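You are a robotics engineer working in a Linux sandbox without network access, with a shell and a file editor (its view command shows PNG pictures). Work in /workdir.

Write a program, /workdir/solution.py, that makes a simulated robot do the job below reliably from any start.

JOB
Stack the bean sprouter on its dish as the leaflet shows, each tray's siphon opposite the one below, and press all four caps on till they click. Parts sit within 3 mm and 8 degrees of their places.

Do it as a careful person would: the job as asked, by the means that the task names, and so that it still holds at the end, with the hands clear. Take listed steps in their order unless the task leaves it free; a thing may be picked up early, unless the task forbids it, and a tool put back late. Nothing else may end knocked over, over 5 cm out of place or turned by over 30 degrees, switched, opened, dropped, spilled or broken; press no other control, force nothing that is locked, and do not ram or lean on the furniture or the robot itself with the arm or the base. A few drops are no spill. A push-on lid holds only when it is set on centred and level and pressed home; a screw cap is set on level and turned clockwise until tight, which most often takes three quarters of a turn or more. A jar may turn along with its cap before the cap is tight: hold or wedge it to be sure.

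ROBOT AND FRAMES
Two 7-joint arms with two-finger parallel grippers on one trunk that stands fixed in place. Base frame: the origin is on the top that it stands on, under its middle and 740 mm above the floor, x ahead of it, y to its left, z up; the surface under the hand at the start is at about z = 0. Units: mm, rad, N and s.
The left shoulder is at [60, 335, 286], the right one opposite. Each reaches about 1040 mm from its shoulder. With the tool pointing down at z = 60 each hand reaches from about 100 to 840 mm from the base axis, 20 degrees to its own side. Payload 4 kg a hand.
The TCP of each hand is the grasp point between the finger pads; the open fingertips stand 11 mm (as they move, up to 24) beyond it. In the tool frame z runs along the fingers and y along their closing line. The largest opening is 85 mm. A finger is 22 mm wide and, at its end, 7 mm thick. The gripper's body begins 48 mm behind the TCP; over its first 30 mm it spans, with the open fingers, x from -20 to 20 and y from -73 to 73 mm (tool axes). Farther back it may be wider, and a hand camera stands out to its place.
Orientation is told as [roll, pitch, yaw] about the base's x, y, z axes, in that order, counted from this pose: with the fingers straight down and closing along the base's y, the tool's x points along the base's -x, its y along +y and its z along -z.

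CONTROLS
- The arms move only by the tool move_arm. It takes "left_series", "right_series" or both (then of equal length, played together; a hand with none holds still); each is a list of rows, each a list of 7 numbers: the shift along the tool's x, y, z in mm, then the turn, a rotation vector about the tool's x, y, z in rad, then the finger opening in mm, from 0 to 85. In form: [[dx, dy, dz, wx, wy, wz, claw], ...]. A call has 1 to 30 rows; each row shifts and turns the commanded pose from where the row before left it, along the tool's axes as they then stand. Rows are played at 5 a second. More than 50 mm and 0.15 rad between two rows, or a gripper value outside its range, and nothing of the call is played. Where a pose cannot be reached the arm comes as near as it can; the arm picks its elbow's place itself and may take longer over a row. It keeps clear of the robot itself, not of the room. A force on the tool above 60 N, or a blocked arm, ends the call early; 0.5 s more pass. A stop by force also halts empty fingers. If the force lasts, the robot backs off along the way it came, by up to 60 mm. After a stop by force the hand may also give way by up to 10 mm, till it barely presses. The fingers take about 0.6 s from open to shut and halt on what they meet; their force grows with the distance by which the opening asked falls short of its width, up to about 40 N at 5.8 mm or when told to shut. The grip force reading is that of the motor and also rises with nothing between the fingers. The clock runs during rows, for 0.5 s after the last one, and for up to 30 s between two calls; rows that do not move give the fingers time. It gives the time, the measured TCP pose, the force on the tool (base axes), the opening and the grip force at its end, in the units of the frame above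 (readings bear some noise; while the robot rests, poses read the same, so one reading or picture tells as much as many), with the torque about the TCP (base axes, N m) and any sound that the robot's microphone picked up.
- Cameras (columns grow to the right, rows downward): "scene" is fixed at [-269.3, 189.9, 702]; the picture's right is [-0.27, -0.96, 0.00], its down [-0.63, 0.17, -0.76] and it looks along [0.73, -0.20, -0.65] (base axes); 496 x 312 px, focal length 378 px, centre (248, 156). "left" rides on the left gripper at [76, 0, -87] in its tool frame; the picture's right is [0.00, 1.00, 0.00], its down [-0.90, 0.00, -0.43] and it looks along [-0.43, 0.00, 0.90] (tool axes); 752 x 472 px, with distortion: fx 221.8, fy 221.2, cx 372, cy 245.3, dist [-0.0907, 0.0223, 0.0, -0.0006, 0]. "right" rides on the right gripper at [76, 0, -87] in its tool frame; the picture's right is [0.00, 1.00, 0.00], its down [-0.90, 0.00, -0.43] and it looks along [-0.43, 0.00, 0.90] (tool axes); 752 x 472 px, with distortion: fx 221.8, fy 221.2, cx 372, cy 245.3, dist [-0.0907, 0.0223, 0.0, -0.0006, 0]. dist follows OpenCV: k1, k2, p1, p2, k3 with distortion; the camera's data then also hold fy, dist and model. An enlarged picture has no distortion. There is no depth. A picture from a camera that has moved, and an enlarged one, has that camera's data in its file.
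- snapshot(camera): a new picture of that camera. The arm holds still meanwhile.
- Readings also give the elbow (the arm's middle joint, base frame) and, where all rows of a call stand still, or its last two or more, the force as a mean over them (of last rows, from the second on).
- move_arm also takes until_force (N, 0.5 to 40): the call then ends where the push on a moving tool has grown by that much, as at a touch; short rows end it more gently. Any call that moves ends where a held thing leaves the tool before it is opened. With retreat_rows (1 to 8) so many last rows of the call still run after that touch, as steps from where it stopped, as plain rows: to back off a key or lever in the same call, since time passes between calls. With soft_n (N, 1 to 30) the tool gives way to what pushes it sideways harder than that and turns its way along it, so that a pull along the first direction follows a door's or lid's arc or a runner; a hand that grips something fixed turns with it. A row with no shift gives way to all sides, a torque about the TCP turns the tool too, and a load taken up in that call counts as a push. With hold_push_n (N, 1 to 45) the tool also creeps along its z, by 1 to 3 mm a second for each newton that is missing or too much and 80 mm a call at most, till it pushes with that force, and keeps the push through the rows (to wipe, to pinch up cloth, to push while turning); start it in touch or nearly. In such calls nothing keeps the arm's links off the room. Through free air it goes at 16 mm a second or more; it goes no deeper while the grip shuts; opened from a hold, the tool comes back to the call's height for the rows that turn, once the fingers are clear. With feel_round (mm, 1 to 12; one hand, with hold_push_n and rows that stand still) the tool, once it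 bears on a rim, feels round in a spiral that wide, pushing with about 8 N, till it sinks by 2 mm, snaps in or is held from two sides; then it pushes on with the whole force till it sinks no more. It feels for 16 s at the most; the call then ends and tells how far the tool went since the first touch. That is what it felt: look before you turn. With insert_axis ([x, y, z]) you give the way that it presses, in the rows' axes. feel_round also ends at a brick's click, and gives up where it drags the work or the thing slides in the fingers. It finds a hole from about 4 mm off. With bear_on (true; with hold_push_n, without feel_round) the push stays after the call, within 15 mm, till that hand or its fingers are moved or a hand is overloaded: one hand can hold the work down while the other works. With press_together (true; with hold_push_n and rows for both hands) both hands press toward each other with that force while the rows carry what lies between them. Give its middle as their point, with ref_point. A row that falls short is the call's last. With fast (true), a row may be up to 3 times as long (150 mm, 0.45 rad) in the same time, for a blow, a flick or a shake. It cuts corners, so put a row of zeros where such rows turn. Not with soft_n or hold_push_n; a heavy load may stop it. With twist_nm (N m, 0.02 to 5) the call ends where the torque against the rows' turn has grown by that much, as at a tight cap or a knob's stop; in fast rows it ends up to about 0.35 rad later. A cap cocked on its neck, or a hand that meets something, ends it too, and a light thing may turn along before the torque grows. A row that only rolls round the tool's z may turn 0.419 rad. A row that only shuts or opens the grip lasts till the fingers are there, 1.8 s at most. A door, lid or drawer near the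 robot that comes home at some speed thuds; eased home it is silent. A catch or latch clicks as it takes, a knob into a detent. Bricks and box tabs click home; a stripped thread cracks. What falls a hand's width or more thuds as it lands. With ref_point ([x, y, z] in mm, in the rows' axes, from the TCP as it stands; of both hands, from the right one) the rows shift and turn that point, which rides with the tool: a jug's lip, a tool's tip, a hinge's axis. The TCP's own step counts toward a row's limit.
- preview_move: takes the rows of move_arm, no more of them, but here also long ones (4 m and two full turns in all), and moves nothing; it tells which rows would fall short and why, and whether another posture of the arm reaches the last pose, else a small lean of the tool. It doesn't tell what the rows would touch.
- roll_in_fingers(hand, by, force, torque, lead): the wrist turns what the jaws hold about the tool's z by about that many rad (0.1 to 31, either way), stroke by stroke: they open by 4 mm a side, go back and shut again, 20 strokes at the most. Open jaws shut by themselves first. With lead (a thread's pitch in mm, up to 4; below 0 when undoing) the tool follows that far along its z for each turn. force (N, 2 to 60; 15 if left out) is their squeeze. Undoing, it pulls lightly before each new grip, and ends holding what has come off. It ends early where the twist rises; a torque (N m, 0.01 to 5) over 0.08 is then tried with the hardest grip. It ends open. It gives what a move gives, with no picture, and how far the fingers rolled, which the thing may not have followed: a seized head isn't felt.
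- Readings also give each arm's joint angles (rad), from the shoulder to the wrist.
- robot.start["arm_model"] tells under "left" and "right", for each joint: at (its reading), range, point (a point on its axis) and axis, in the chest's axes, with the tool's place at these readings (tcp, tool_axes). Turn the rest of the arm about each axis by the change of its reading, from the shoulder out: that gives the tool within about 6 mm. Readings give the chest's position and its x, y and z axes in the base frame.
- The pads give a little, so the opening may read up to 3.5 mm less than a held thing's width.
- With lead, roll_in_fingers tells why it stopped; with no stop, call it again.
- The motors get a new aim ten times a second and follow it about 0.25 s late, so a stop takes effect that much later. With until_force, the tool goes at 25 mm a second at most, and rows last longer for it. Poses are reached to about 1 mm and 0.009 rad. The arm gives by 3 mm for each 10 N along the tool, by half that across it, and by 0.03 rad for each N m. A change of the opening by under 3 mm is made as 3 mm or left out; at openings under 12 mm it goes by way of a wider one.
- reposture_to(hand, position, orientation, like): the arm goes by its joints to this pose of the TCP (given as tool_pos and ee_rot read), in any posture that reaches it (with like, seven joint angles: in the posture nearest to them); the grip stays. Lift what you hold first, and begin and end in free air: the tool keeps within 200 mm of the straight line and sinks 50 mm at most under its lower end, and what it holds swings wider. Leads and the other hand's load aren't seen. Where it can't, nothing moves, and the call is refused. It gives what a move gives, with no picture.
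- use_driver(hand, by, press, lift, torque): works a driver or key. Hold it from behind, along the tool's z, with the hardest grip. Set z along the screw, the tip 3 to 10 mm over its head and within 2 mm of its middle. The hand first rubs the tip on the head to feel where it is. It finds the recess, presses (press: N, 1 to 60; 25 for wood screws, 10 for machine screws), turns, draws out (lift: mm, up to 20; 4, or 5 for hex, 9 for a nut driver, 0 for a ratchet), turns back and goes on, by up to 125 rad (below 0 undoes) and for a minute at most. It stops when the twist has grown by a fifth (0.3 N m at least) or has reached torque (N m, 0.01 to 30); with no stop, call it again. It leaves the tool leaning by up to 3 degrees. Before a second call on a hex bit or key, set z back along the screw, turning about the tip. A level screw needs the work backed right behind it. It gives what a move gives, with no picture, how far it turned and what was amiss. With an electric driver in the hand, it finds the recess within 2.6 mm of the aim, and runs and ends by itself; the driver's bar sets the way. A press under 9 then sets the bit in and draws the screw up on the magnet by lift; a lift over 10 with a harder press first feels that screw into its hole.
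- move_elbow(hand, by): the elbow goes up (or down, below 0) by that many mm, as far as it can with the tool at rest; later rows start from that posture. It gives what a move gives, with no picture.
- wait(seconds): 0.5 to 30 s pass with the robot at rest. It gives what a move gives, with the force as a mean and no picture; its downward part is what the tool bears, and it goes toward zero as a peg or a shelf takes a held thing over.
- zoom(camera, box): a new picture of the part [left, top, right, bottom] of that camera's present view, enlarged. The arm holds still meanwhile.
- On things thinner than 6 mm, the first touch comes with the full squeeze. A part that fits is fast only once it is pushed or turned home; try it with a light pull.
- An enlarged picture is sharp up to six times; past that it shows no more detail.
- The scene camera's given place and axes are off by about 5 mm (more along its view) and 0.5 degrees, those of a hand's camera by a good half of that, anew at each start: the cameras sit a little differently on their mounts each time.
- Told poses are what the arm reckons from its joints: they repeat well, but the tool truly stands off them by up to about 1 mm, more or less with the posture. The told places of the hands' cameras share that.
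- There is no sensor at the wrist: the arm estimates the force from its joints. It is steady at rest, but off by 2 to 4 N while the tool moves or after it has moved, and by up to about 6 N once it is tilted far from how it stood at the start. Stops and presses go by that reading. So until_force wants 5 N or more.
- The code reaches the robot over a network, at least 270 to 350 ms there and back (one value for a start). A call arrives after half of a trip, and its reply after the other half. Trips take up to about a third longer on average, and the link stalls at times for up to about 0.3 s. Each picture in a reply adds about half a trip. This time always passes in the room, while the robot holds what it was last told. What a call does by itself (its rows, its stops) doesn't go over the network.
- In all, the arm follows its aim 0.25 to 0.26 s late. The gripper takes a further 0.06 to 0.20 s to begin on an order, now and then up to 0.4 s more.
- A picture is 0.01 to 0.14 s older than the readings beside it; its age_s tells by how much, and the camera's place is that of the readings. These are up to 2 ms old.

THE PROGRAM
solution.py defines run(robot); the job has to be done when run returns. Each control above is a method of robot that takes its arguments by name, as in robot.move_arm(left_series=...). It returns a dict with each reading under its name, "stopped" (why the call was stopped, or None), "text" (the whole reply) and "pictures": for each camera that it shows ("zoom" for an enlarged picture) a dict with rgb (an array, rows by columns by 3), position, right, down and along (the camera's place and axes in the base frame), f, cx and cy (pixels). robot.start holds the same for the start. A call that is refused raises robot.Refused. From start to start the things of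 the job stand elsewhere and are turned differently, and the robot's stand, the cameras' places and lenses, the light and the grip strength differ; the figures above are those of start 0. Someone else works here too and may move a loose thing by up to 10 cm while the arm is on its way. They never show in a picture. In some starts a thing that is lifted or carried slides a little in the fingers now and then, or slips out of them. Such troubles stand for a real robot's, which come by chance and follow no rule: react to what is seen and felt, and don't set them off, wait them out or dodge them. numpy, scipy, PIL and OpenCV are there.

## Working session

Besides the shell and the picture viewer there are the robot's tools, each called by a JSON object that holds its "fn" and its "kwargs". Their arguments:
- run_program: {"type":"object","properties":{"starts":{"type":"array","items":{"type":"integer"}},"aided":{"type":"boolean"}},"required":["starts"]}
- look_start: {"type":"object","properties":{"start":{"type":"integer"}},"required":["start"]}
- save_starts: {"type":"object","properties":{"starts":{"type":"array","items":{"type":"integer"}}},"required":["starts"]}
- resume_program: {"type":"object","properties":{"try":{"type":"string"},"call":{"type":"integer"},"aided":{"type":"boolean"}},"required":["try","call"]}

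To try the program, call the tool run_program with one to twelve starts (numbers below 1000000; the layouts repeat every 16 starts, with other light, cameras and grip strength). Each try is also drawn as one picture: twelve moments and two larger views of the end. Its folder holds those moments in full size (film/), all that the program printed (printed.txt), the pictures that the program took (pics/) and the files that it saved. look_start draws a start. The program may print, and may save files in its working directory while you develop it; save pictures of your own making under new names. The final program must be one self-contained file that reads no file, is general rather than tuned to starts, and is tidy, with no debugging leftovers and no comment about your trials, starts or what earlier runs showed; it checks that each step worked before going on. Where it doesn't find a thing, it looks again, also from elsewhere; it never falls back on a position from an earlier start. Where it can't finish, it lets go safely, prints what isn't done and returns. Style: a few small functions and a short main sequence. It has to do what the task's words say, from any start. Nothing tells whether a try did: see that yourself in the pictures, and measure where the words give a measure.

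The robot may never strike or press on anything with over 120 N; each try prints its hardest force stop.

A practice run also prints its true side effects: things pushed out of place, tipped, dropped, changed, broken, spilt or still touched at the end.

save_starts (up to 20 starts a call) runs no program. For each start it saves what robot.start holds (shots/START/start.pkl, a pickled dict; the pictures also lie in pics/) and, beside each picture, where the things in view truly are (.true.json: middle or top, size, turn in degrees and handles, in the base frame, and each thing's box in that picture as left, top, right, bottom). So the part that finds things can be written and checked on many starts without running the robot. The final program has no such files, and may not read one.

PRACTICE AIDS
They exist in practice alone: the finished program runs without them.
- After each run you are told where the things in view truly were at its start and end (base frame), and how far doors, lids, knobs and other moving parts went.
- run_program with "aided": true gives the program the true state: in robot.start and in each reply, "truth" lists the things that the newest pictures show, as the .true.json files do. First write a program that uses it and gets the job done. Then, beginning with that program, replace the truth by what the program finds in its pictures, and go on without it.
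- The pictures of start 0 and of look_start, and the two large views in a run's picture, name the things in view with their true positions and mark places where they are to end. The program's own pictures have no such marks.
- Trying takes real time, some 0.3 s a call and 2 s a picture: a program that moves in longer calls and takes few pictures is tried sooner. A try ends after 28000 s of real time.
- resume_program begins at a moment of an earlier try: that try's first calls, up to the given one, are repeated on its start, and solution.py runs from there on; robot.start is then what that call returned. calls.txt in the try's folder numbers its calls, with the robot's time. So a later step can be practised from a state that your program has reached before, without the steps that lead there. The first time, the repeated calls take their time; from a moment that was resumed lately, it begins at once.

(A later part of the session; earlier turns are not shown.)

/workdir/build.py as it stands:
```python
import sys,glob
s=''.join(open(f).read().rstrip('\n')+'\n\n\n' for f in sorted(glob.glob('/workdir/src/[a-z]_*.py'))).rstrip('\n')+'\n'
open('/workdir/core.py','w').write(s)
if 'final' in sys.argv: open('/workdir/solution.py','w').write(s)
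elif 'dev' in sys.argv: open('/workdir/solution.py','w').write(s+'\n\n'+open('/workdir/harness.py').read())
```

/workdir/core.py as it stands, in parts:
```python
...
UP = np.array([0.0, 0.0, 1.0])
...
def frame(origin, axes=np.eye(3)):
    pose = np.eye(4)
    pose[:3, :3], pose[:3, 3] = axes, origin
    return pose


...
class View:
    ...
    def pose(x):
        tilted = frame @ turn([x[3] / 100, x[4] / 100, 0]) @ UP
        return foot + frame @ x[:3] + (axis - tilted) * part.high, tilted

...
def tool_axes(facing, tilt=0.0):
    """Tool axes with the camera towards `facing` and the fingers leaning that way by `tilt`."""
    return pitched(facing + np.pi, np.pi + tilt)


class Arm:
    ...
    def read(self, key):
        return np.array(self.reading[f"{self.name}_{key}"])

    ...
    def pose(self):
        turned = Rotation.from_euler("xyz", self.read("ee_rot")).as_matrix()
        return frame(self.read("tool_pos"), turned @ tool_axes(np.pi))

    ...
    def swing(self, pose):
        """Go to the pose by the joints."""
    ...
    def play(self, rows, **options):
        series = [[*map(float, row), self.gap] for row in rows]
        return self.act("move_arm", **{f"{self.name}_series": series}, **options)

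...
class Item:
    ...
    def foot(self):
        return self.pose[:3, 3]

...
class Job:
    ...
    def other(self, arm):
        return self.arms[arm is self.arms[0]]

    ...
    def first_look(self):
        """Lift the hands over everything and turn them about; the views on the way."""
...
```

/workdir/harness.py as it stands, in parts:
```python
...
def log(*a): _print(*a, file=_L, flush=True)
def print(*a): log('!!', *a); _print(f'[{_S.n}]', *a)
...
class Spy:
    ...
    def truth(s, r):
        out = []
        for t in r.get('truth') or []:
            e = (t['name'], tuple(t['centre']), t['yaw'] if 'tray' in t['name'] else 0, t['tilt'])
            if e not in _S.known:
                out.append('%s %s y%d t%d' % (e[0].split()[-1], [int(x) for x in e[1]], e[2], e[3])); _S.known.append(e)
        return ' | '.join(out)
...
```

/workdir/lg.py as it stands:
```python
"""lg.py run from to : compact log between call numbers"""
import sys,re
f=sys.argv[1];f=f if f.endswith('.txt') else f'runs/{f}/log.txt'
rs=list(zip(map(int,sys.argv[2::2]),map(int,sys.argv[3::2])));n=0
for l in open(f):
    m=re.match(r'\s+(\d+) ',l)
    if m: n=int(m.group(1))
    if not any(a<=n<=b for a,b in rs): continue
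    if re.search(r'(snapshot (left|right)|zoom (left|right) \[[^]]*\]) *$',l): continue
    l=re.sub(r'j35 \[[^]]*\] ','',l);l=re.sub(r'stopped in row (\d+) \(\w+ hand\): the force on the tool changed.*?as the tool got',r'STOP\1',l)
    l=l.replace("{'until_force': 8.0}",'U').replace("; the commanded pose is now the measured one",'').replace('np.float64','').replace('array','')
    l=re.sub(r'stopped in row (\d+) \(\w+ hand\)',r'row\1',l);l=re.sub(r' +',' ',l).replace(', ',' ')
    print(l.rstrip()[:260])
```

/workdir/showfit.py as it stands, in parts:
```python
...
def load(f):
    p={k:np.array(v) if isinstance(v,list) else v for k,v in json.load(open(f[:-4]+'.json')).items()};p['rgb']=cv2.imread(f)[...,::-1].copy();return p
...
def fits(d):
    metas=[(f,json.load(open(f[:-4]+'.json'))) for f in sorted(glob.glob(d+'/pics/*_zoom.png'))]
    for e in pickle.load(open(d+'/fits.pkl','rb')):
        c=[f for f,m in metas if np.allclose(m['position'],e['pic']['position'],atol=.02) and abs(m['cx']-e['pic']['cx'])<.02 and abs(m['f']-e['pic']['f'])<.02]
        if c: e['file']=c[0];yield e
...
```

```bash
cd /workdir && python3 lg.py 013_start4 1 3 | cut -c1-400| head -8; python3 lg.py 013_start4 126 140 152 175 183 200 205 275 | grep -v "repo" | cut -c1-200
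```

```text
 1 t1 move l [459.8 289.4 400.9] [ 0. -0. 0.] F [0.1 0.4 -0.4] g 85.2 0.1
 2 t3 move r [450.6 -86.3 399.9] [0. 0. 0.] F [-1.7 0.6 -0.6] g 85.2 0.0
 fit siphon cap from [362.4 137.82 127.6 ] to [362.6 137.7 128.4] axis [0.17 0.18] share 0.72
> lower left [364.16 139.65 108.9 ]
 127 t250 move l [364.0 140.6 130.9] [-0.01 -0.01 1.57] F [-0.1 0.3 0.8] g 18.0 38.4 U cap [364 141 110] y0 t0
 128 t254 move l [364.5 139.4 111.2] [-0. 0. 1.57] F [0.4 0.5 2.9] g 18.0 37.4 U STOP13 tray [352 97 90] y74 t0 | cap [365 140 90] y0 t0
 short by 2.3
 129 t255 move l [364.6 139.4 111.1] [-0. 0. 1.57] F [0.5 0.4 2.0] g 30.0 0.0
 130 t257 move l [363.9 140.4 131.2] [-0. 0. 1.57] F [-0.3 1.2 0.3] g 30.0 0.0
 131 t258 move l [363.9 139.9 131.1] [0.01 0. 1.57] F [-0.5 1.2 0.4] g 0.0 30.3
 132 t261 move l [364.9 140.5 124.2] [-0. 0. 1.57] F [0.9 1.3 0.9] g 0.0 27.4 U STOP6
 133 t262 move l [364.8 140.5 124.0] [-0. 0. 1.57] F [1.1 1.0 7.2] g 0.0 28.0
 134 t263 move l [365.0 140.4 123.7] [-0.01 0. 1.57] F [0.1 2.2 14.3] g 0.0 27.6 cap [365 139 90] y0 t1
 135 t265 move l [364.6 140.7 122.7] [-0.01 0. 1.57] F [-2.0 2.6 17.7] g 0.0 26.9 snap cap [365 140 89] y0 t0
 136 t266 move l [364.1 140.7 126.4] [-0. 0. 1.57] F [1.2 0.4 -0.3] g 0.0 30.6
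 137 t268 move l [364.7 140.9 177.3] [-0. 0. 1.57] F [0.2 -0.9 0.6] g 0.0 29.6
 138 t270 move l [364.0 141.0 212.4] [-0.01 -0. 1.57] F [0.5 1.2 -1.5] g 85.2 0.0
> take blue tray[529.53 362.2 0. ]
 152 t294 move l [350.7 95.4 174.4] [-0. 0.01 0.89] F [0.1 1.8 -1.4] g 20.0 37.6 U tray [351 95 149] y-106 t0
 153 t298 move l [350.8 95.2 154.7] [-0.01 0. 0.89] F [-0.6 2.0 -0.5] g 20.0 38.1 U STOP13 tray [351 95 130] y-106 t2 | cap [364 139 89] y0 t0
 short by 1.8
 154 t299 move l [351.0 95.3 154.7] [-0.01 0.01 0.89] F [-0.3 1.9 -0.8] g 32.0 0.1 tray [352 95 128] y-106 t0
 155 t301 move l [350.6 95.3 204.7] [-0.01 0.01 0.89] F [0.1 -0.4 0.6] g 32.0 0.1
 156 t303 move l [349.8 96.1 239.8] [-0.01 0.01 0.89] F [-0.1 0.9 -0.8] g 85.2 0.0
 fit blue tray from [351.63 94.81 107.08] to [351.51 94.65 105.29] axis [-0.24 -0.14] share 1.00
 find_siphon (([339.19 51.55 129.13]) (-106.0) (44.82))
> take siphon cap[ 237.98 -370.55 0. ]
 fit siphon cap from [ 236.2 -374.94 0. ] to [ 235.82 -375.14 0. ] axis [-0. -0.] share 1.00
 164 t320 move r [259.1 -380.5 84.9] [ 0.01 -0.35 2.89] F [-0.7 0.7 0.9] g 36.5 0.2
 165 t324 move r [241.7 -376.8 33.7] [ 0. -0.35 2.89] F [-2.8 1.0 -0.3] g 36.5 0.1 U
 166 t325 move r [241.8 -376.8 33.6] [ 0. -0.35 2.89] F [-2.7 0.7 -0.1] g 18.0 38.1 cap [237 -376 11] y0 t0
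 167 t328 move r [241.1 -376.6 103.9] [ 0. -0.35 2.89] F [-1.2 0.7 0.2] g 18.0 37.6 cap [236 -375 81] y0 t0
> set_down right
> lower right [ 255.13 -296.04 33.6 ]
 169 t334 move r [255.5 -296.3 55.5] [ 0. -0.35 -2.98] F [-1.6 0.7 0.5] g 18.0 37.5 U cap [251 -297 32] y0 t0
 170 t337 move r [254.9 -295.4 33.5] [ 0. -0.35 -2.97] F [-0.7 1.6 3.0] g 18.0 37.8 U STOP13 cap [250 -297 11] y0 t0
 short by -0.1
 171 t339 move r [254.9 -295.4 33.5] [ 0. -0.35 -2.97] F [-0.9 1.5 1.7] g 29.5 0.0
 172 t341 move r [271.6 -293.1 80.4] [ 0. -0.35 -2.97] F [-2.5 0.9 1.5] g 29.5 0.0
 173 t342 move r [284.3 -290.6 113.9] [ 0. -0.34 -2.97] F [0.2 1.1 0.0] g 85.2 0.0
> take siphon cap[ 248.7 -296.38 -0. ]
 183 t363 move l [250.4 -296.9 101.9] [-0. -0. 1.83] F [-0.2 -1.2 -0.4] g 18.0 38.3
> press_on left
> line_up left
 186 snapshot left cap [339 52 176] y0 t0
 fit blue tray from [351.51 94.65 105.3 ] to [351.59 95.34 105.36] axis [0. 0.] share 0.69
 find_siphon None
 fit siphon cap from [339.63 51.94 166.3 ] to [339.34 52.03 166.48] axis [-0.2 0.21] share 0.65
> lower left [339.93 52.76 146.52]
 189 t371 move l [339.2 53.0 168.4] [ 0. -0.01 1.66] F [-0.5 0.0 1.1] g 18.0 37.4 U cap [339 53 148] y0 t0
 190 t375 move l [340.5 52.6 148.3] [ 0. -0.01 1.66] F [-1.0 -0.3 1.0] g 18.0 37.3 U STOP13 tray [352 96 128] y-106 t0 | cap [340 53 128] y0 t0
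 short by 1.8
 191 t377 move l [340.5 52.5 148.3] [ 0. -0.01 1.66] F [-0.8 -0.4 -0.2] g 30.0 0.1
 192 t378 move l [339.9 52.4 169.9] [-0. 0. 1.67] F [-0.2 -0.5 1.5] g 30.0 0.0
 193 t380 move l [339.8 52.6 169.5] [-0. 0. 1.67] F [-0.2 -0.4 1.4] g 0.0 29.9
 194 t382 move l [338.7 52.1 162.2] [0. 0. 1.67] F [-0.7 0.5 1.7] g 0.0 28.8 U STOP6 cap [340 52 128] y0 t0
 195 t384 move l [338.8 52.0 162.0] [0. 0. 1.67] F [-1.8 1.5 7.3] g 0.0 28.0 cap [341 52 128] y0 t0
 196 t385 move l [338.8 52.0 161.8] [-0. 0. 1.67] F [-3.1 2.8 13.7] g 0.0 27.6 tray [352 96 128] y-105 t0
 197 t386 move l [338.7 52.2 160.7] [-0. 0.01 1.67] F [-2.3 3.2 17.3] g 0.0 27.9 snap cap [340 52 127] y0 t0
 198 t388 move l [339.6 52.0 165.4] [0. 0. 1.67] F [-0.8 0.0 0.3] g 0.0 30.9
 199 t390 move l [339.1 52.5 215.3] [0. 0. 1.67] F [-0.7 1.8 0.4] g 0.0 31.0
 200 t391 move l [338.8 52.9 249.9] [-0. 0. 1.67] F [0.1 0.3 1.5] g 85.2 0.1
> take lid[318. 287.99 0. ]
 fit lid from [318. 287.99 0. ] to [319.05 288.4 0.1 ] axis [0.3 0.31] share 1.00
 206 t404 move r [319.6 288.5 92.2] [ 0. 0. -2.1] F [-1.7 0.8 0.0] g 46.5 0.1
 207 t408 move r [319.5 289.0 37.6] [ 0. 0. -2.09] F [-0.6 -0.1 1.4] g 46.5 0.0 U
 208 t410 move r [319.7 289.0 38.3] [ 0. 0. -2.09] F [-2.4 -1.1 0.4] g 27.5 38.0
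 209 t412 move r [319.5 289.1 109.0] [-0. 0. -2.09] F [-1.9 0.0 -0.2] g 27.5 37.7 lid [319 289 89] y0 t0
> stack_on right
> line_up right
 211 snapshot right lid [185 133 271] y0 t0
 fit blue tray from [351.59 95.34 105.3 ] to [352.45 94.47 105.02] axis [ 0. -0.] share 0.97
 find_siphon None
 214 zoom right [194 106 548 404] lid [352 95 212] y0 t0
 fit lid from [351.8 95.01 193.1 ] to [351.52 94.48 193.28] axis [0.28 0.47] share 0.78
> lower right [352.38 95.25 181.53]
 215 t420 move r [352.5 94.9 204.0] [-0. 0.01 -2.6 ] F [-2.0 0.1 0.0] g 27.5 37.9 U lid [352 95 184] y0 t0
 216 t424 move r [353.0 95.3 181.3] [-0. 0. -2.61] F [-1.9 2.6 3.3] g 27.5 37.4 U STOP13 lid [353 96 162] y0 t0
 short by -0.2
 217 t426 move r [353.0 95.3 181.2] [-0. 0. -2.61] F [-1.5 2.3 2.0] g 40.5 0.1
 218 t428 move r [351.9 94.9 231.7] [-0. 0.01 -2.61] F [-3.0 0.0 0.2] g 40.5 0.1
 219 t429 move r [351.9 94.6 266.0] [-0. 0.02 -2.61] F [-0.4 0.3 0.8] g 85.2 0.0
 fit lid from [351.96 94.72 143.17] to [351.76 94.54 142.98] axis [0.35 0.3 ] share 0.97
> take vent cap[224.48 401.28 0. ]
 fit vent cap from [221.3 405.57 0. ] to [221.55 405.33 -0. ] axis [0. 0.] share 0.72
 226 t439 move r [217.2 391.4 84.4] [ 0. 0.21 -1.79] F [0.5 0.6 1.3] g 50.5 0.0
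 227 t443 move r [222.3 401.6 31.2] [ 0. 0.21 -1.78] F [0.1 0.1 1.3] g 50.5 0.1 U
 228 t445 move r [222.2 401.5 30.8] [ 0. 0.2 -1.78] F [-0.8 -0.3 0.4] g 31.5 37.4 cap [223 406 9] y0 t0
 229 t447 move r [221.3 401.7 101.3] [ 0. 0.2 -1.78] F [-0.6 0.8 0.9] g 31.5 37.8 cap [222 406 80] y0 t0
> set_down right
> lower right [216.53 293.16 30.8 ]
 231 t454 move r [216.5 293.5 52.1] [ 0. 0.21 -1.82] F [-0.5 1.7 1.6] g 31.5 37.7 U cap [218 298 30] y0 t0
 232 t457 move r [216.4 293.5 31.0] [ 0. 0.2 -1.82] F [-1.5 1.5 4.6] g 31.5 38.1 U cap [218 298 9] y0 t0
 short by 0.2
 233 t458 move r [216.0 292.8 28.6] [ 0. 0.2 -1.82] F [0.2 2.7 0.5] g 44.5 0.1
 234 t460 move r [214.3 283.5 78.3] [ 0. 0.2 -1.82] F [-0.2 2.1 0.2] g 44.5 0.0
 235 t462 move r [212.6 275.5 112.5] [ 0. 0.2 -1.82] F [0.9 0.9 2.1] g 85.2 0.1
> take vent cap[215.87 297.29 0. ]
 fit vent cap from [215.87 297.29 0. ] to [217.02 297.04 -0. ] axis [0. 0.] share 0.92
 239 t467 move r [216.7 296.7 84.5] [ 0.01 -0. -1.83] F [-1.0 0.3 0.8] g 50.5 0.0
 240 t470 move r [217.2 296.5 28.4] [ 0. -0. -1.83] F [-1.8 1.9 1.3] g 50.5 0.0 U
 241 t472 move r [217.3 296.7 28.8] [ 0. -0. -1.83] F [-1.7 1.9 1.7] g 31.5 37.8
 242 t474 move r [217.4 296.3 98.8] [ 0. -0. -1.83] F [-1.0 2.4 0.5] g 31.5 38.2 cap [218 298 79] y0 t0
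> press_on right
> line_up right
 246 zoom right [258 120 486 330] cap [353 96 231] y0 t0
 fit lid from [351.76 94.54 143.4 ] to [351.63 94.79 143.47] axis [0. 0.] share 0.72
 fit vent cap from [351.94 94.7 221.4 ] to [351.45 93.75 220.26] axis [ 0.15 -0.21] share 0.66
> lower right [352.3 95.35 201.34]
 248 t483 move r [351.4 95.4 222.9] [ 0. -0. -2.05] F [0.3 1.3 1.6] g 31.5 37.9 U cap [352 96 203] y0 t0
 249 t487 move r [353.5 95.1 201.0] [ 0. -0. -2.05] F [-2.4 1.8 4.3] g 31.5 38.1 U lid [354 96 162] y0 t0 | cap [354 96 181] y0 t0
 short by -0.3
 250 t488 move r [353.1 95.1 198.6] [ 0. -0.01 -2.06] F [1.3 1.3 0.8] g 44.5 0.1
 251 t490 move r [351.6 94.5 222.0] [ 0. -0. -2.05] F [-1.7 -0.2 1.2] g 44.5 0.1
 252 t491 move r [351.5 94.7 221.4] [ 0. -0. -2.05] F [-1.4 -0.5 0.9] g 0.0 30.3
 253 t494 move r [351.6 94.7 213.8] [ 0. 0.01 -2.06] F [-1.6 0.0 5.7] g 0.0 28.0 U
 254 t495 move r [351.6 94.7 213.7] [ 0. 0.01 -2.06] F [-2.6 -1.3 10.8] g 0.0 28.1
 255 t496 move r [351.6 94.6 213.6] [ 0. 0.01 -2.06] F [-3.0 -1.2 14.9] g 0.0 27.7 cap [365 139 89] y0 t0
 256 t497 move r [351.7 94.7 213.5] [ 0. 0.01 -2.06] F [-4.0 -2.5 19.9] g 0.0 27.6 cap [354 96 181] y0 t1
 257 t498 move r [351.8 94.8 213.4] [-0. 0.01 -2.06] F [-4.5 -3.7 25.2] g 0.0 27.5 cap [354 97 181] y0 t0
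 258 t500 move r [351.9 94.7 212.4] [-0. 0.01 -2.06] F [-4.8 -4.8 28.0] g 0.0 27.8 snap tray [353 96 128] y-105 t0 | cap [341 53 127] y0 t0 | cap [354 96 180] y0 t0
 259 t502 move r [351.9 94.7 213.4] [-0.01 0. -2.06] F [-0.5 0.9 0.6] g 0.0 31.0
 260 t504 move r [352.0 95.5 263.6] [-0.01 0. -2.06] F [-2.0 0.7 0.6] g 0.0 30.5
 261 t505 move r [351.8 95.2 299.7] [-0.01 0. -2.06] F [-0.6 0.5 -0.1] g 85.2 0.1
!! The sprouter is stacked and all four caps have clicked.
> free_hands
```

```bash
cd /workdir && python3 - <<'E'
import json,glob,pickle
f=sorted(glob.glob('shots/*/pics/*scene.true.json'))[0]
print(f);print(open(f).read()[:1500])
E
head -c 600 runs/013_start4/calls.txt; ls runs/013_start4/pics | head
```

```text
shots/0/pics/000_scene.true.json
{"time_s": 0.0, "things": [{"name": "drip dish", "centre": [511.0, -67.0, 18.0], "size": [158.0, 158.0, 36.0], "yaw": -102.0, "tilt": 0, "foot_top_z": [0.0, 36.0], "box": [231, 129, 288, 172]}, {"name": "sprouting tray", "centre": [310.0, 173.0, 23.0], "size": [146.0, 146.0, 45.0], "yaw": -155.0, "tilt": 0, "foot_top_z": [0.0, 45.0], "box": [151, 191, 217, 251]}, {"name": "sprouting tray", "centre": [234.0, -140.0, 23.0], "size": [146.0, 146.0, 45.0], "yaw": 18.0, "tilt": 0, "foot_top_z": [0.0, 45.0], "box": [292, 187, 358, 246]}, {"name": "sprouting tray", "centre": [743.0, -140.0, 23.0], "size": [146.0, 146.0, 45.0], "yaw": 155.0, "tilt": 0, "foot_top_z": [0.0, 45.0], "box": [238, 85, 282, 120]}, {"name": "sprouter lid", "centre": [629.0, 161.0, 19.0], "size": [146.0, 146.0, 38.0], "yaw": 144.0, "tilt": 0, "foot_top_z": [0.0, 38.0], "box": [148, 126, 198, 158]}, {"name": "siphon cap", "centre": [142.0, 93.0, 11.0], "size": [18.0, 18.0, 21.0], "yaw": 18.0, "tilt": 0, "foot_top_z": [0.0, 21.0], "box": [233, 271, 242, 284]},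 {"name": "siphon cap", "centre": [127.0, 10.0, 11.0], "size": [18.0, 18.0, 21.0], "yaw": -93.0, "tilt": 0, "foot_top_z": [0.0, 21.0], "box": [274, 268, 283, 281]}, {"name": "siphon cap", "centre": [931.0, -61.0, 11.0], "size": [18.0, 18.0, 21.0], "yaw": 0.0, "tilt": 0, "foot_top_z": [0.0, 21.0], "box": [221, 78, 226, 85]}, {"name": "vent cap", "centre": [907.0, -197.0, 9.0], "size": [32.0, 32.0, 18.0], "yaw": -25.0, "tilt": 0, "foot_top_z": [0.0, 18.0], "b
1 1.3 s move_arm
2 3.4 s move_arm
3 3.8 s snapshot
4 4.3 s snapshot
5 9.3 s reposture_to
6 9.7 s snapshot
7 15.1 s reposture_to
8 15.5 s snapshot
9 19.9 s reposture_to
10 20.2 s snapshot
11 25.7 s reposture_to
12 26.0 s snapshot
13 30.6 s reposture_to
14 36.5 s reposture_to
15 36.8 s snapshot
16 37.5 s zoom
17 42.0 s reposture_to
18 42.3 s zoom
19 49.0 s reposture_to
20 49.3 s zoom
21 54.5 s reposture_to
22 54.9 s zoom
23 57.4 s reposture_to
24 57.8 s zoom
25 60.4 s reposture_to
26 62.5 s reposture_to
27 65.6 s reposture_to
28 68.7 s reposture_to
29 69.1 s snapshot
30 69.8 s zoom
31 74.2 s rep000_left.json
000_left.png
000_right.json
000_right.png
000_scene.json
000_scene.png
003_left.json
003_left.png
004_right.json
004_right.png
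```

```bash
cd /workdir && cat > probe1.py <<'E'

def run(robot):
    np.set_printoptions(precision=2, suppress=True, linewidth=200)
    job = Job(robot); job.first_look()
    rng = np.random.default_rng(0)
    out = open('p.txt', 'w')
    for arm in job.arms:
        job.other(arm).swing(job.other(arm).rest)
        for k in range(8):
            goal = frame([rng.uniform(350, 600), arm.side * rng.uniform(-50, 200), 400], tool_axes(rng.uniform(-1.5, 1.5)))
            arm.swing(goal); m0 = arm.pose; cmd = m0.copy()
            line = [goal[:3, 3] - m0[:3, 3]]
            for dz, n, o in ((0, 2, {}), (28, 6, dict(until_force=8)), (25, 13, dict(until_force=8)), (0, 2, {}), (-50, 5, {}), (3, 2, {}), (3, 2, {}), (25, 13, {})):
                arm.play([[0, 0, dz / n, 0, 0, 0]] * n, **o); cmd = cmd @ frame(UP * dz)
                line.append(arm.pose[:3, 3] - cmd[:3, 3])
            print(*line, file=out)
    print(arm.reading['text'], file=out)
E
python3 build.py && cat core.py probe1.py > solution.py; python3 lg.py 013_start6 1 400 | grep -n -B8 -A3 "slipped" | cut -c1-220; python3 lg.py 013_start6 1 400 | grep stock | cut -c1-400
```

```text
125- 113 t230 move r [579.7 -454.0 101.5] [0. 0. 2.09] F [0.2 1.9 0.3] g 38.0 0.0
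126- 114 t233 move r [581.2 -453.2 47.0] [0. 0. 2.09] F [0.0 1.7 1.2] g 38.0 0.0 U
127- 115 t235 move r [581.3 -453.2 46.9] [0.01 0. 2.09] F [0.0 1.5 1.8] g 20.0 41.7
128- 116 t237 move r [581.6 -453.0 116.8] [0. 0. 2.09] F [-0.4 0.5 -2.0] g 20.0 41.7 tray [582 -453 92] y79 t0
129-> stack_on right
130-> line_up right
131- 117 t240 repo r [581.6 -452.7 320.2] [0. 0. 2.09] F [-0.3 0.8 -2.4] g 20.0 41.7 tray [582 -453 296] y79 t0
132- 118 t242 repo r [533.8 -408.0 330.7] [-0. 0.01 1.96] F [0.4 -0.2 0.1] g 0.0 31.2 stopped (right hand): the held thing left the tool thud tray [537 -414 23] y78 t0
133:!! Trouble: the yellow tray slipped out of the fingers.
134-> free_hands
135- 119 t244 move r [533.6 -408.0 329.4] [-0. 0. 1.96] F [0.6 -0.2 0.6] g 12.0 0.1 tray [537 -413 23] y78 t0
136- 120 t245 move r [533.7 -408.0 380.0] [-0. 0. 1.96] F [0.4 -0.2 -0.8] g 12.0 0.1
 stock [('dish' [184.0 -85.0 0.0]) ('green tray' [240.0 -290.0 0.0]) ('yellow tray' [581.0 -451.0 0.0]) ('blue tray' [468.0 263.0 0.0]) ('lid' [270.0 158.0 0.0]) ('vent cap' [286.0 345.0 0.0]) ('siphon cap' [358.0 -173.0 0.0]) ('siphon cap' [296.0 -497.0 0.0])
 stock [('dish' [185.0 -87.0 0.0]) ('green tray' [185.0 -85.0 29.0]) ('yellow tray' [538.0 -412.0 0.0]) ('blue tray' [471.0 270.0 0.0]) ('lid' [272.0 159.0 0.0]) ('vent cap' [287.0 349.0 0.0]) ('siphon cap' [358.0 -170.0 0.0]) ('siphon cap' [302.0 -487.0 0.0])
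```

{"fn": "run_program", "kwargs": {"starts": [4], "aided": true}}

```text
start 4: the program crashed; ended at 114 s after 50 calls; force stops 0; side effects: none; picture: runs/014_start4/film.png
truly, at the start (base frame, mm): drip dish middle [349.0, 95.0, 18.0], turned -105.0 degrees; sprouting tray middle [260.0, -230.0, 23.0], turned -145.0 degrees; sprouting tray middle [578.0, -296.0, 23.0], turned 79.0 degrees; sprouting tray middle [532.0, 368.0, 23.0], turned -22.0 degrees; sprouter lid middle [320.0, 289.0, 19.0], turned -94.0 degrees; siphon cap middle [237.0, -375.0, 11.0], turned -39.0 degrees; siphon cap middle [413.0, -127.0, 11.0], turned -121.0 degrees; siphon cap middle [313.0, 508.0, 11.0], turned 117.0 degrees; vent cap middle [222.0, 406.0, 9.0], turned -169.0 degrees; leaflet middle [643.0, 31.0, 133.0], turned -94.0 degrees
truly, at the end (base frame, mm): drip dish middle [349.0, 95.0, 18.0], turned -105.0 degrees; sprouting tray middle [260.0, -230.0, 23.0], turned -145.0 degrees; sprouting tray middle [578.0, -296.0, 23.0], turned 79.0 degrees; sprouting tray middle [532.0, 368.0, 23.0], turned -22.0 degrees; sprouter lid middle [320.0, 289.0, 19.0], turned -94.0 degrees; siphon cap middle [237.0, -375.0, 11.0], turned -39.0 degrees; siphon cap middle [413.0, -127.0, 11.0], turned -121.0 degrees; siphon cap middle [313.0, 508.0, 11.0], turned 117.0 degrees; vent cap middle [222.0, 406.0, 9.0], turned -169.0 degrees; leaflet middle [643.0, 31.0, 133.0], turned -94.0 degrees
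Traceback (most recent call last):
  File "solution.py", line 1012, in run
    arm.swing(goal); m0 = arm.pose; cmd = m0.copy()
    ~~~~~~~~~^^^^^^
  File "solution.py", line 420, in swing
    self.act("reposture_to", hand=self.name, position=pose[:3, 3].tolist(), orientation=angles.tolist(),
    ~~~~~~~~^^^^^^^^^^^^^^^^^^^^^^^^^^^^^^^^^^^^^^^^^^^^^^^^^^^^^^^^^^^^^^^^^^^^^^^^^^^^^^^^^^^^^^^^^^^^
  File "solution.py", line 409, in act
    self.reading = self.call(control, **arguments)
                   ~~~~~~~~~^^^^^^^^^^^^^^^^^^^^^^
  File "solution.py", line 405, in call
    raise Trouble(f"the {self.name} arm refused {control}: {refusal}") from None
<run_path>.Trouble: the left arm refused reposture_to: it found no way there; nothing moved
```

```bash
cd /workdir && cat runs/014_start4/p.txt; sed -i 's/rng.uniform(-1.5, 1.5)/rng.uniform(-.7, .7)/; s/arm.swing(goal);/arm.swing(frame([450, 250 * arm.side, 400], tool_axes(0.0))); arm.swing(goal);/' probe1.py && cat core.py probe1.py > solution.py
```

```text
[ 0.34  0.45 -0.3 ] [0.  0.5 0.3] [-0.32  0.36 -1.  ] [ 0.38  0.14 -0.1 ] [ 0.38  0.24 -0.1 ] [-0.11  0.99 -0.5 ] [0.18 1.17 0.3 ] [-0.04  0.46 -0.1 ] [ 0.16 -0.07 -0.1 ]
[ 0.13 -0.48 -0.3 ] [ 0.1 -0.2 -0.1] [ 0.12 -0.08 -0.2 ] [ 0.35  0.12 -0.1 ] [0.35 0.12 0.1 ] [-0.31  0.01 -0.5 ] [-0.02  0.12 -0.4 ] [ 0.17  0.14 -0.3 ] [ 0.11 -0.16  0.2 ]
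[-0.44 -0.53 -0.3 ] [-0.2 -0.1 -0.1] [-0.05 -0.04 -1.2 ] [-0.11 -0.58 -0.4 ] [-0.01 -0.58 -0.2 ] [-0.39 -0.69 -0.2 ] [-0.19 -0.59 -0.2 ] [-0.18 -0.38 -0.6 ] [-0.04 -0.32 -0.  ]
[-0.23 -0.24  0.5 ] [-0.1 -0.1  0.2] [0.06 0.   0.1 ] [ 0.31 -0.19  0.3 ] [ 0.41 -0.29  0.4 ] [-0.39 -0.1   0.2 ] [-0.29  0.    0.9 ] [-0.18  0.    0.7 ] [-0.13  0.01  1.3 ]
```

{"fn": "run_program", "kwargs": {"starts": [4], "aided": true}}

```text
start 4: the program crashed; ended at 115 s after 55 calls; force stops 0; side effects: none; picture: runs/015_start4/film.png
truly, at the start (base frame, mm): drip dish middle [349.0, 95.0, 18.0], turned -105.0 degrees; sprouting tray middle [260.0, -230.0, 23.0], turned -145.0 degrees; sprouting tray middle [578.0, -296.0, 23.0], turned 79.0 degrees; sprouting tray middle [532.0, 368.0, 23.0], turned -22.0 degrees; sprouter lid middle [320.0, 289.0, 19.0], turned -94.0 degrees; siphon cap middle [237.0, -375.0, 11.0], turned -39.0 degrees; siphon cap middle [413.0, -127.0, 11.0], turned -121.0 degrees; siphon cap middle [313.0, 508.0, 11.0], turned 117.0 degrees; vent cap middle [222.0, 406.0, 9.0], turned -169.0 degrees; leaflet middle [643.0, 31.0, 133.0], turned -94.0 degrees
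truly, at the end (base frame, mm): drip dish middle [349.0, 95.0, 18.0], turned -105.0 degrees; sprouting tray middle [260.0, -230.0, 23.0], turned -145.0 degrees; sprouting tray middle [578.0, -296.0, 23.0], turned 79.0 degrees; sprouting tray middle [532.0, 368.0, 23.0], turned -22.0 degrees; sprouter lid middle [320.0, 289.0, 19.0], turned -94.0 degrees; siphon cap middle [237.0, -375.0, 11.0], turned -39.0 degrees; siphon cap middle [413.0, -127.0, 11.0], turned -121.0 degrees; siphon cap middle [313.0, 508.0, 11.0], turned 117.0 degrees; vent cap middle [222.0, 406.0, 9.0], turned -169.0 degrees; leaflet middle [643.0, 31.0, 133.0], turned -94.0 degrees
Traceback (most recent call last):
  File "solution.py", line 1012, in run
    arm.swing(frame([450, 250 * arm.side, 400], tool_axes(0.0))); arm.swing(goal); m0 = arm.pose; cmd = m0.copy()
                                                                  ~~~~~~~~~^^^^^^
  File "solution.py", line 420, in swing
    self.act("reposture_to", hand=self.name, position=pose[:3, 3].tolist(), orientation=angles.tolist(),
    ~~~~~~~~^^^^^^^^^^^^^^^^^^^^^^^^^^^^^^^^^^^^^^^^^^^^^^^^^^^^^^^^^^^^^^^^^^^^^^^^^^^^^^^^^^^^^^^^^^^^
  File "solution.py", line 409, in act
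    self.reading = self.call(control, **arguments)
                   ~~~~~~~~~^^^^^^^^^^^^^^^^^^^^^^
  File "solution.py", line 405, in call
    raise Trouble(f"the {self.name} arm refused {control}: {refusal}") from None
<run_path>.Trouble: the left arm refused reposture_to: it found no way there; nothing moved
```

```bash
cd /workdir && cat runs/015_start4/p.txt
```

```text
[-0.06  0.55  0.5 ] [0.2 0.6 0.5] [-0.17  0.11  0.7 ] [-0.23  0.33  0.4 ] [-0.33  0.33  0.5 ] [-0.11  0.39  0.2 ] [-0.31  0.38  0.7 ] [-0.02  0.17  0.8 ] [-0.28 -0.01  0.5 ]
[0.13 0.22 0.3 ] [0.2 0.1 0.1] [ 0.05 -0.03 -0.3 ] [ 0.01 -0.36  0.3 ] [-0.09 -0.36  0.6 ] [-0.11 -0.    0.7 ] [-0.01  0.09  0.3 ] [-0.42 -0.01  0.7 ] [0.34 0.26 0.5 ]
[-0.04  0.97  0.5 ] [-0.1  0.6  0.3] [ 0.02  0.44 -0.2 ] [-0.05  1.08  0.1 ] [-0.05  1.08  0.3 ] [-0.11  1.09  0.6 ] [0.28 0.99 0.5 ] [-0.03  0.98  0.5 ] [0.   0.73 0.9 ]
[0.37 0.66 0.4 ] [-0.1  0.4  0.4] [0.21 0.11 0.8 ] [ 0.7   0.83 -0.  ] [0.8  0.83 0.1 ] [0.51 0.79 0.6 ] [0.52 0.78 0.5 ] [0.63 0.97 0.9 ] [0.63 0.59 0.3 ]
```

```bash
cd /workdir && cat > t11.py <<'E'
import re,glob,pickle,sys
import numpy as np
np.set_printoptions(precision=1,suppress=True,linewidth=200)
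rows=[]
for d in sorted(glob.glob('runs/'+sys.argv[1]+'_start*')):
    F={e['n']:e for e in pickle.load(open(d+'/fits.pkl','rb'))}
    n=0;truth={};phase=None;rec=[]
    for l in open(d+'/log.txt'):
        m=re.match(r'\s+(\d+) ',l)
        if m:n=int(m.group(1))
        for k,x,y,z in re.findall(r'(dish|tray|lid|cap) \[(-?\d+), (-?\d+), (-?\d+)\]',l):
            if k!='cap' and (k=='dish' or int(z) in(52,90,128,162)) : truth[18 if k=='dish' else int(z)]=np.array([int(x),int(y)])
        if l.startswith('> stack_on'): rec=[];arm=l.split()[-1];phase=1
        elif l.startswith('> take') or l.startswith('> free'): phase=None
        if phase and l.strip().startswith('fit '):
            e=F[n];foot=e['out'][0];z={0:18,29:52,67:90,105:128,143:162};k=min(z,key=lambda q:abs(q-foot[2]))
            rec.append((foot[:2]-truth.get(z[k],np.array([np.nan]*2)),e,foot[2]-k))
            if len(rec)==3:
                e=rec[0][1];u=(e['origin']-e['out'][0])[:2];u/=np.linalg.norm(u);w=np.array([-u[1],u[0]]);df=rec[0][0]-rec[2][0]
                print(d[-7:],arm[0],e['part'][:5],'beside',rec[0][0],'above',rec[2][0],'diff toward cam, sideways',np.array([df@u,df@w]),'dz %.1f %.1f'%(rec[0][2],rec[2][2]),'share %.2f'%e['out'][2]);rows.append([df@u,df@w])
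rows=np.array(rows);print(np.nanmean(rows,0),np.nanstd(rows,0))
E
python3 t11.py 013
```

```text
_start0 r dish beside [nan nan] above [-0.7 -0.3] diff toward cam, sideways [nan nan] dz -0.4 0.4 share 0.67
_start0 l green beside [ 1.  -0.2] above [0.1 0.6] diff toward cam, sideways [-1.2  0.4] dz -0.1 0.1 share 0.87
_start0 r yello beside [-0.3 -0.2] above [-0.2 -0.2] diff toward cam, sideways [0.  0.1] dz 0.8 0.5 share 0.80
_start0 l blue  beside [-0.3 -0.1] above [ 0.2 -0.5] diff toward cam, sideways [0.  0.7] dz -0.4 -0.0 share 0.93
_start1 r dish beside [nan nan] above [0. 1.] diff toward cam, sideways [nan nan] dz -0.6 0.1 share 0.71
_start1 l green beside [-0.2  0.1] above [-0.3  0. ] diff toward cam, sideways [-0.1  0.1] dz 0.1 0.1 share 0.88
_start1 r yello beside [-1.2  0.7] above [-0.7 -0.1] diff toward cam, sideways [ 0.2 -0.9] dz 0.2 -0.0 share 0.82
_start1 l blue  beside [ 1.1 -0.2] above [ 0.1 -0.6] diff toward cam, sideways [-1.1  0.3] dz -0.9 -0.1 share 0.96
_start2 r dish beside [nan nan] above [-1.3  1. ] diff toward cam, sideways [nan nan] dz -0.6 0.4 share 0.69
_start2 l green beside [0.7 0.5] above [ 1.1 -0.5] diff toward cam, sideways [-1.1  0. ] dz -0.5 0.1 share 0.81
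_start2 r yello beside [-0.   0.6] above [-0.5  1.2] diff toward cam, sideways [-0.5  0.5] dz -0.7 0.5 share 0.89
_start2 l blue  beside [-0.9  0.5] above [ 0.9 -0.1] diff toward cam, sideways [-1.9  0.3] dz -0.9 0.2 share 0.94
_start3 r dish beside [nan nan] above [1.  0.2] diff toward cam, sideways [nan nan] dz -0.6 0.2 share 0.69
_start3 r green beside [ 0.4 -0.3] above [0.3 0.1] diff toward cam, sideways [-0.1 -0.5] dz -0.1 0.3 share 0.85
_start3 l yello beside [-0.6  0.8] above [-0.5  0.8] diff toward cam, sideways [-0.1 -0.1] dz 0.8 0.5 share 0.84
_start3 l blue  beside [-0.8 -0.3] above [0.  0.8] diff toward cam, sideways [-1.3 -0.1] dz -0.2 0.3 share 0.92
_start4 l dish beside [nan nan] above [-0.3  0.5] diff toward cam, sideways [nan nan] dz -0.4 0.0 share 0.68
_start4 r green beside [-1.4 -1.1] above [-1.7 -0.9] diff toward cam, sideways [0.1 0.3] dz -0.2 -0.1 share 0.95
_start4 l yello beside [ 0.  -0.9] above [-0.5 -0.4] diff toward cam, sideways [ 0.7 -0.2] dz 0.3 0.3 share 0.88
_start4 r blue  beside [ 0.4 -1.5] above [-1.2 -1.5] diff toward cam, sideways [-1.3 -1. ] dz 0.0 -0.0 share 0.97
_start5 l dish beside [nan nan] above [-0.2 -0.7] diff toward cam, sideways [nan nan] dz -0.4 0.4 share 0.65
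_start5 r green beside [-1.3  0.9] above [-0.3  0.7] diff toward cam, sideways [0.3 1. ] dz -0.6 0.4 share 0.86
_start5 l yello beside [ 0.1 -0.3] above [-0.8 -0.5] diff toward cam, sideways [ 0.3 -0.8] dz 0.8 0.5 share 0.86
_start5 r blue  beside [-0.4  0.7] above [-0.8  1. ] diff toward cam, sideways [-0.6  0.1] dz 0.0 0.2 share 0.97
_start6 l dish beside [nan nan] above [-0.6 -0.5] diff toward cam, sideways [nan nan] dz -0.9 0.2 share 0.68
_start6 l green beside [ 0.2 -0. ] above [-0.3 -0.5] diff toward cam, sideways [0.1 0.7] dz -0.3 0.3 share 0.85
_start6 l yello beside [-0.3  0. ] above [-0.7 -0.3] diff toward cam, sideways [0.2 0.4] dz -0.1 0.1 share 0.83
_start6 r blue  beside [1.5 0.7] above [0.1 0.3] diff toward cam, sideways [-1.1 -1. ] dz -0.4 0.1 share 0.97
_start7 r dish beside [nan nan] above [0.3 0.1] diff toward cam, sideways [nan nan] dz -1.2 0.5 share 0.74
_start7 l green beside [0.4 0.2] above [-0.4 -0.2] diff toward cam, sideways [-0.8  0.4] dz 0.3 0.5 share 0.82
_start7 r green beside [1.2 0.1] above [-0.7 -0.3] diff toward cam, sideways [-0.7 -1.9] dz 0.2 0.4 share 0.88
_start7 l yello beside [-0.3  0.1] above [-0.2 -0.2] diff toward cam, sideways [0.1 0.3] dz 0.4 0.3 share 0.88
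_start7 l blue  beside [-1.8  0.7] above [-0.7 -0.4] diff toward cam, sideways [0.2 1.5] dz -0.4 0.2 share 0.94
[-0.4  0. ] [0.7 0.7]
```

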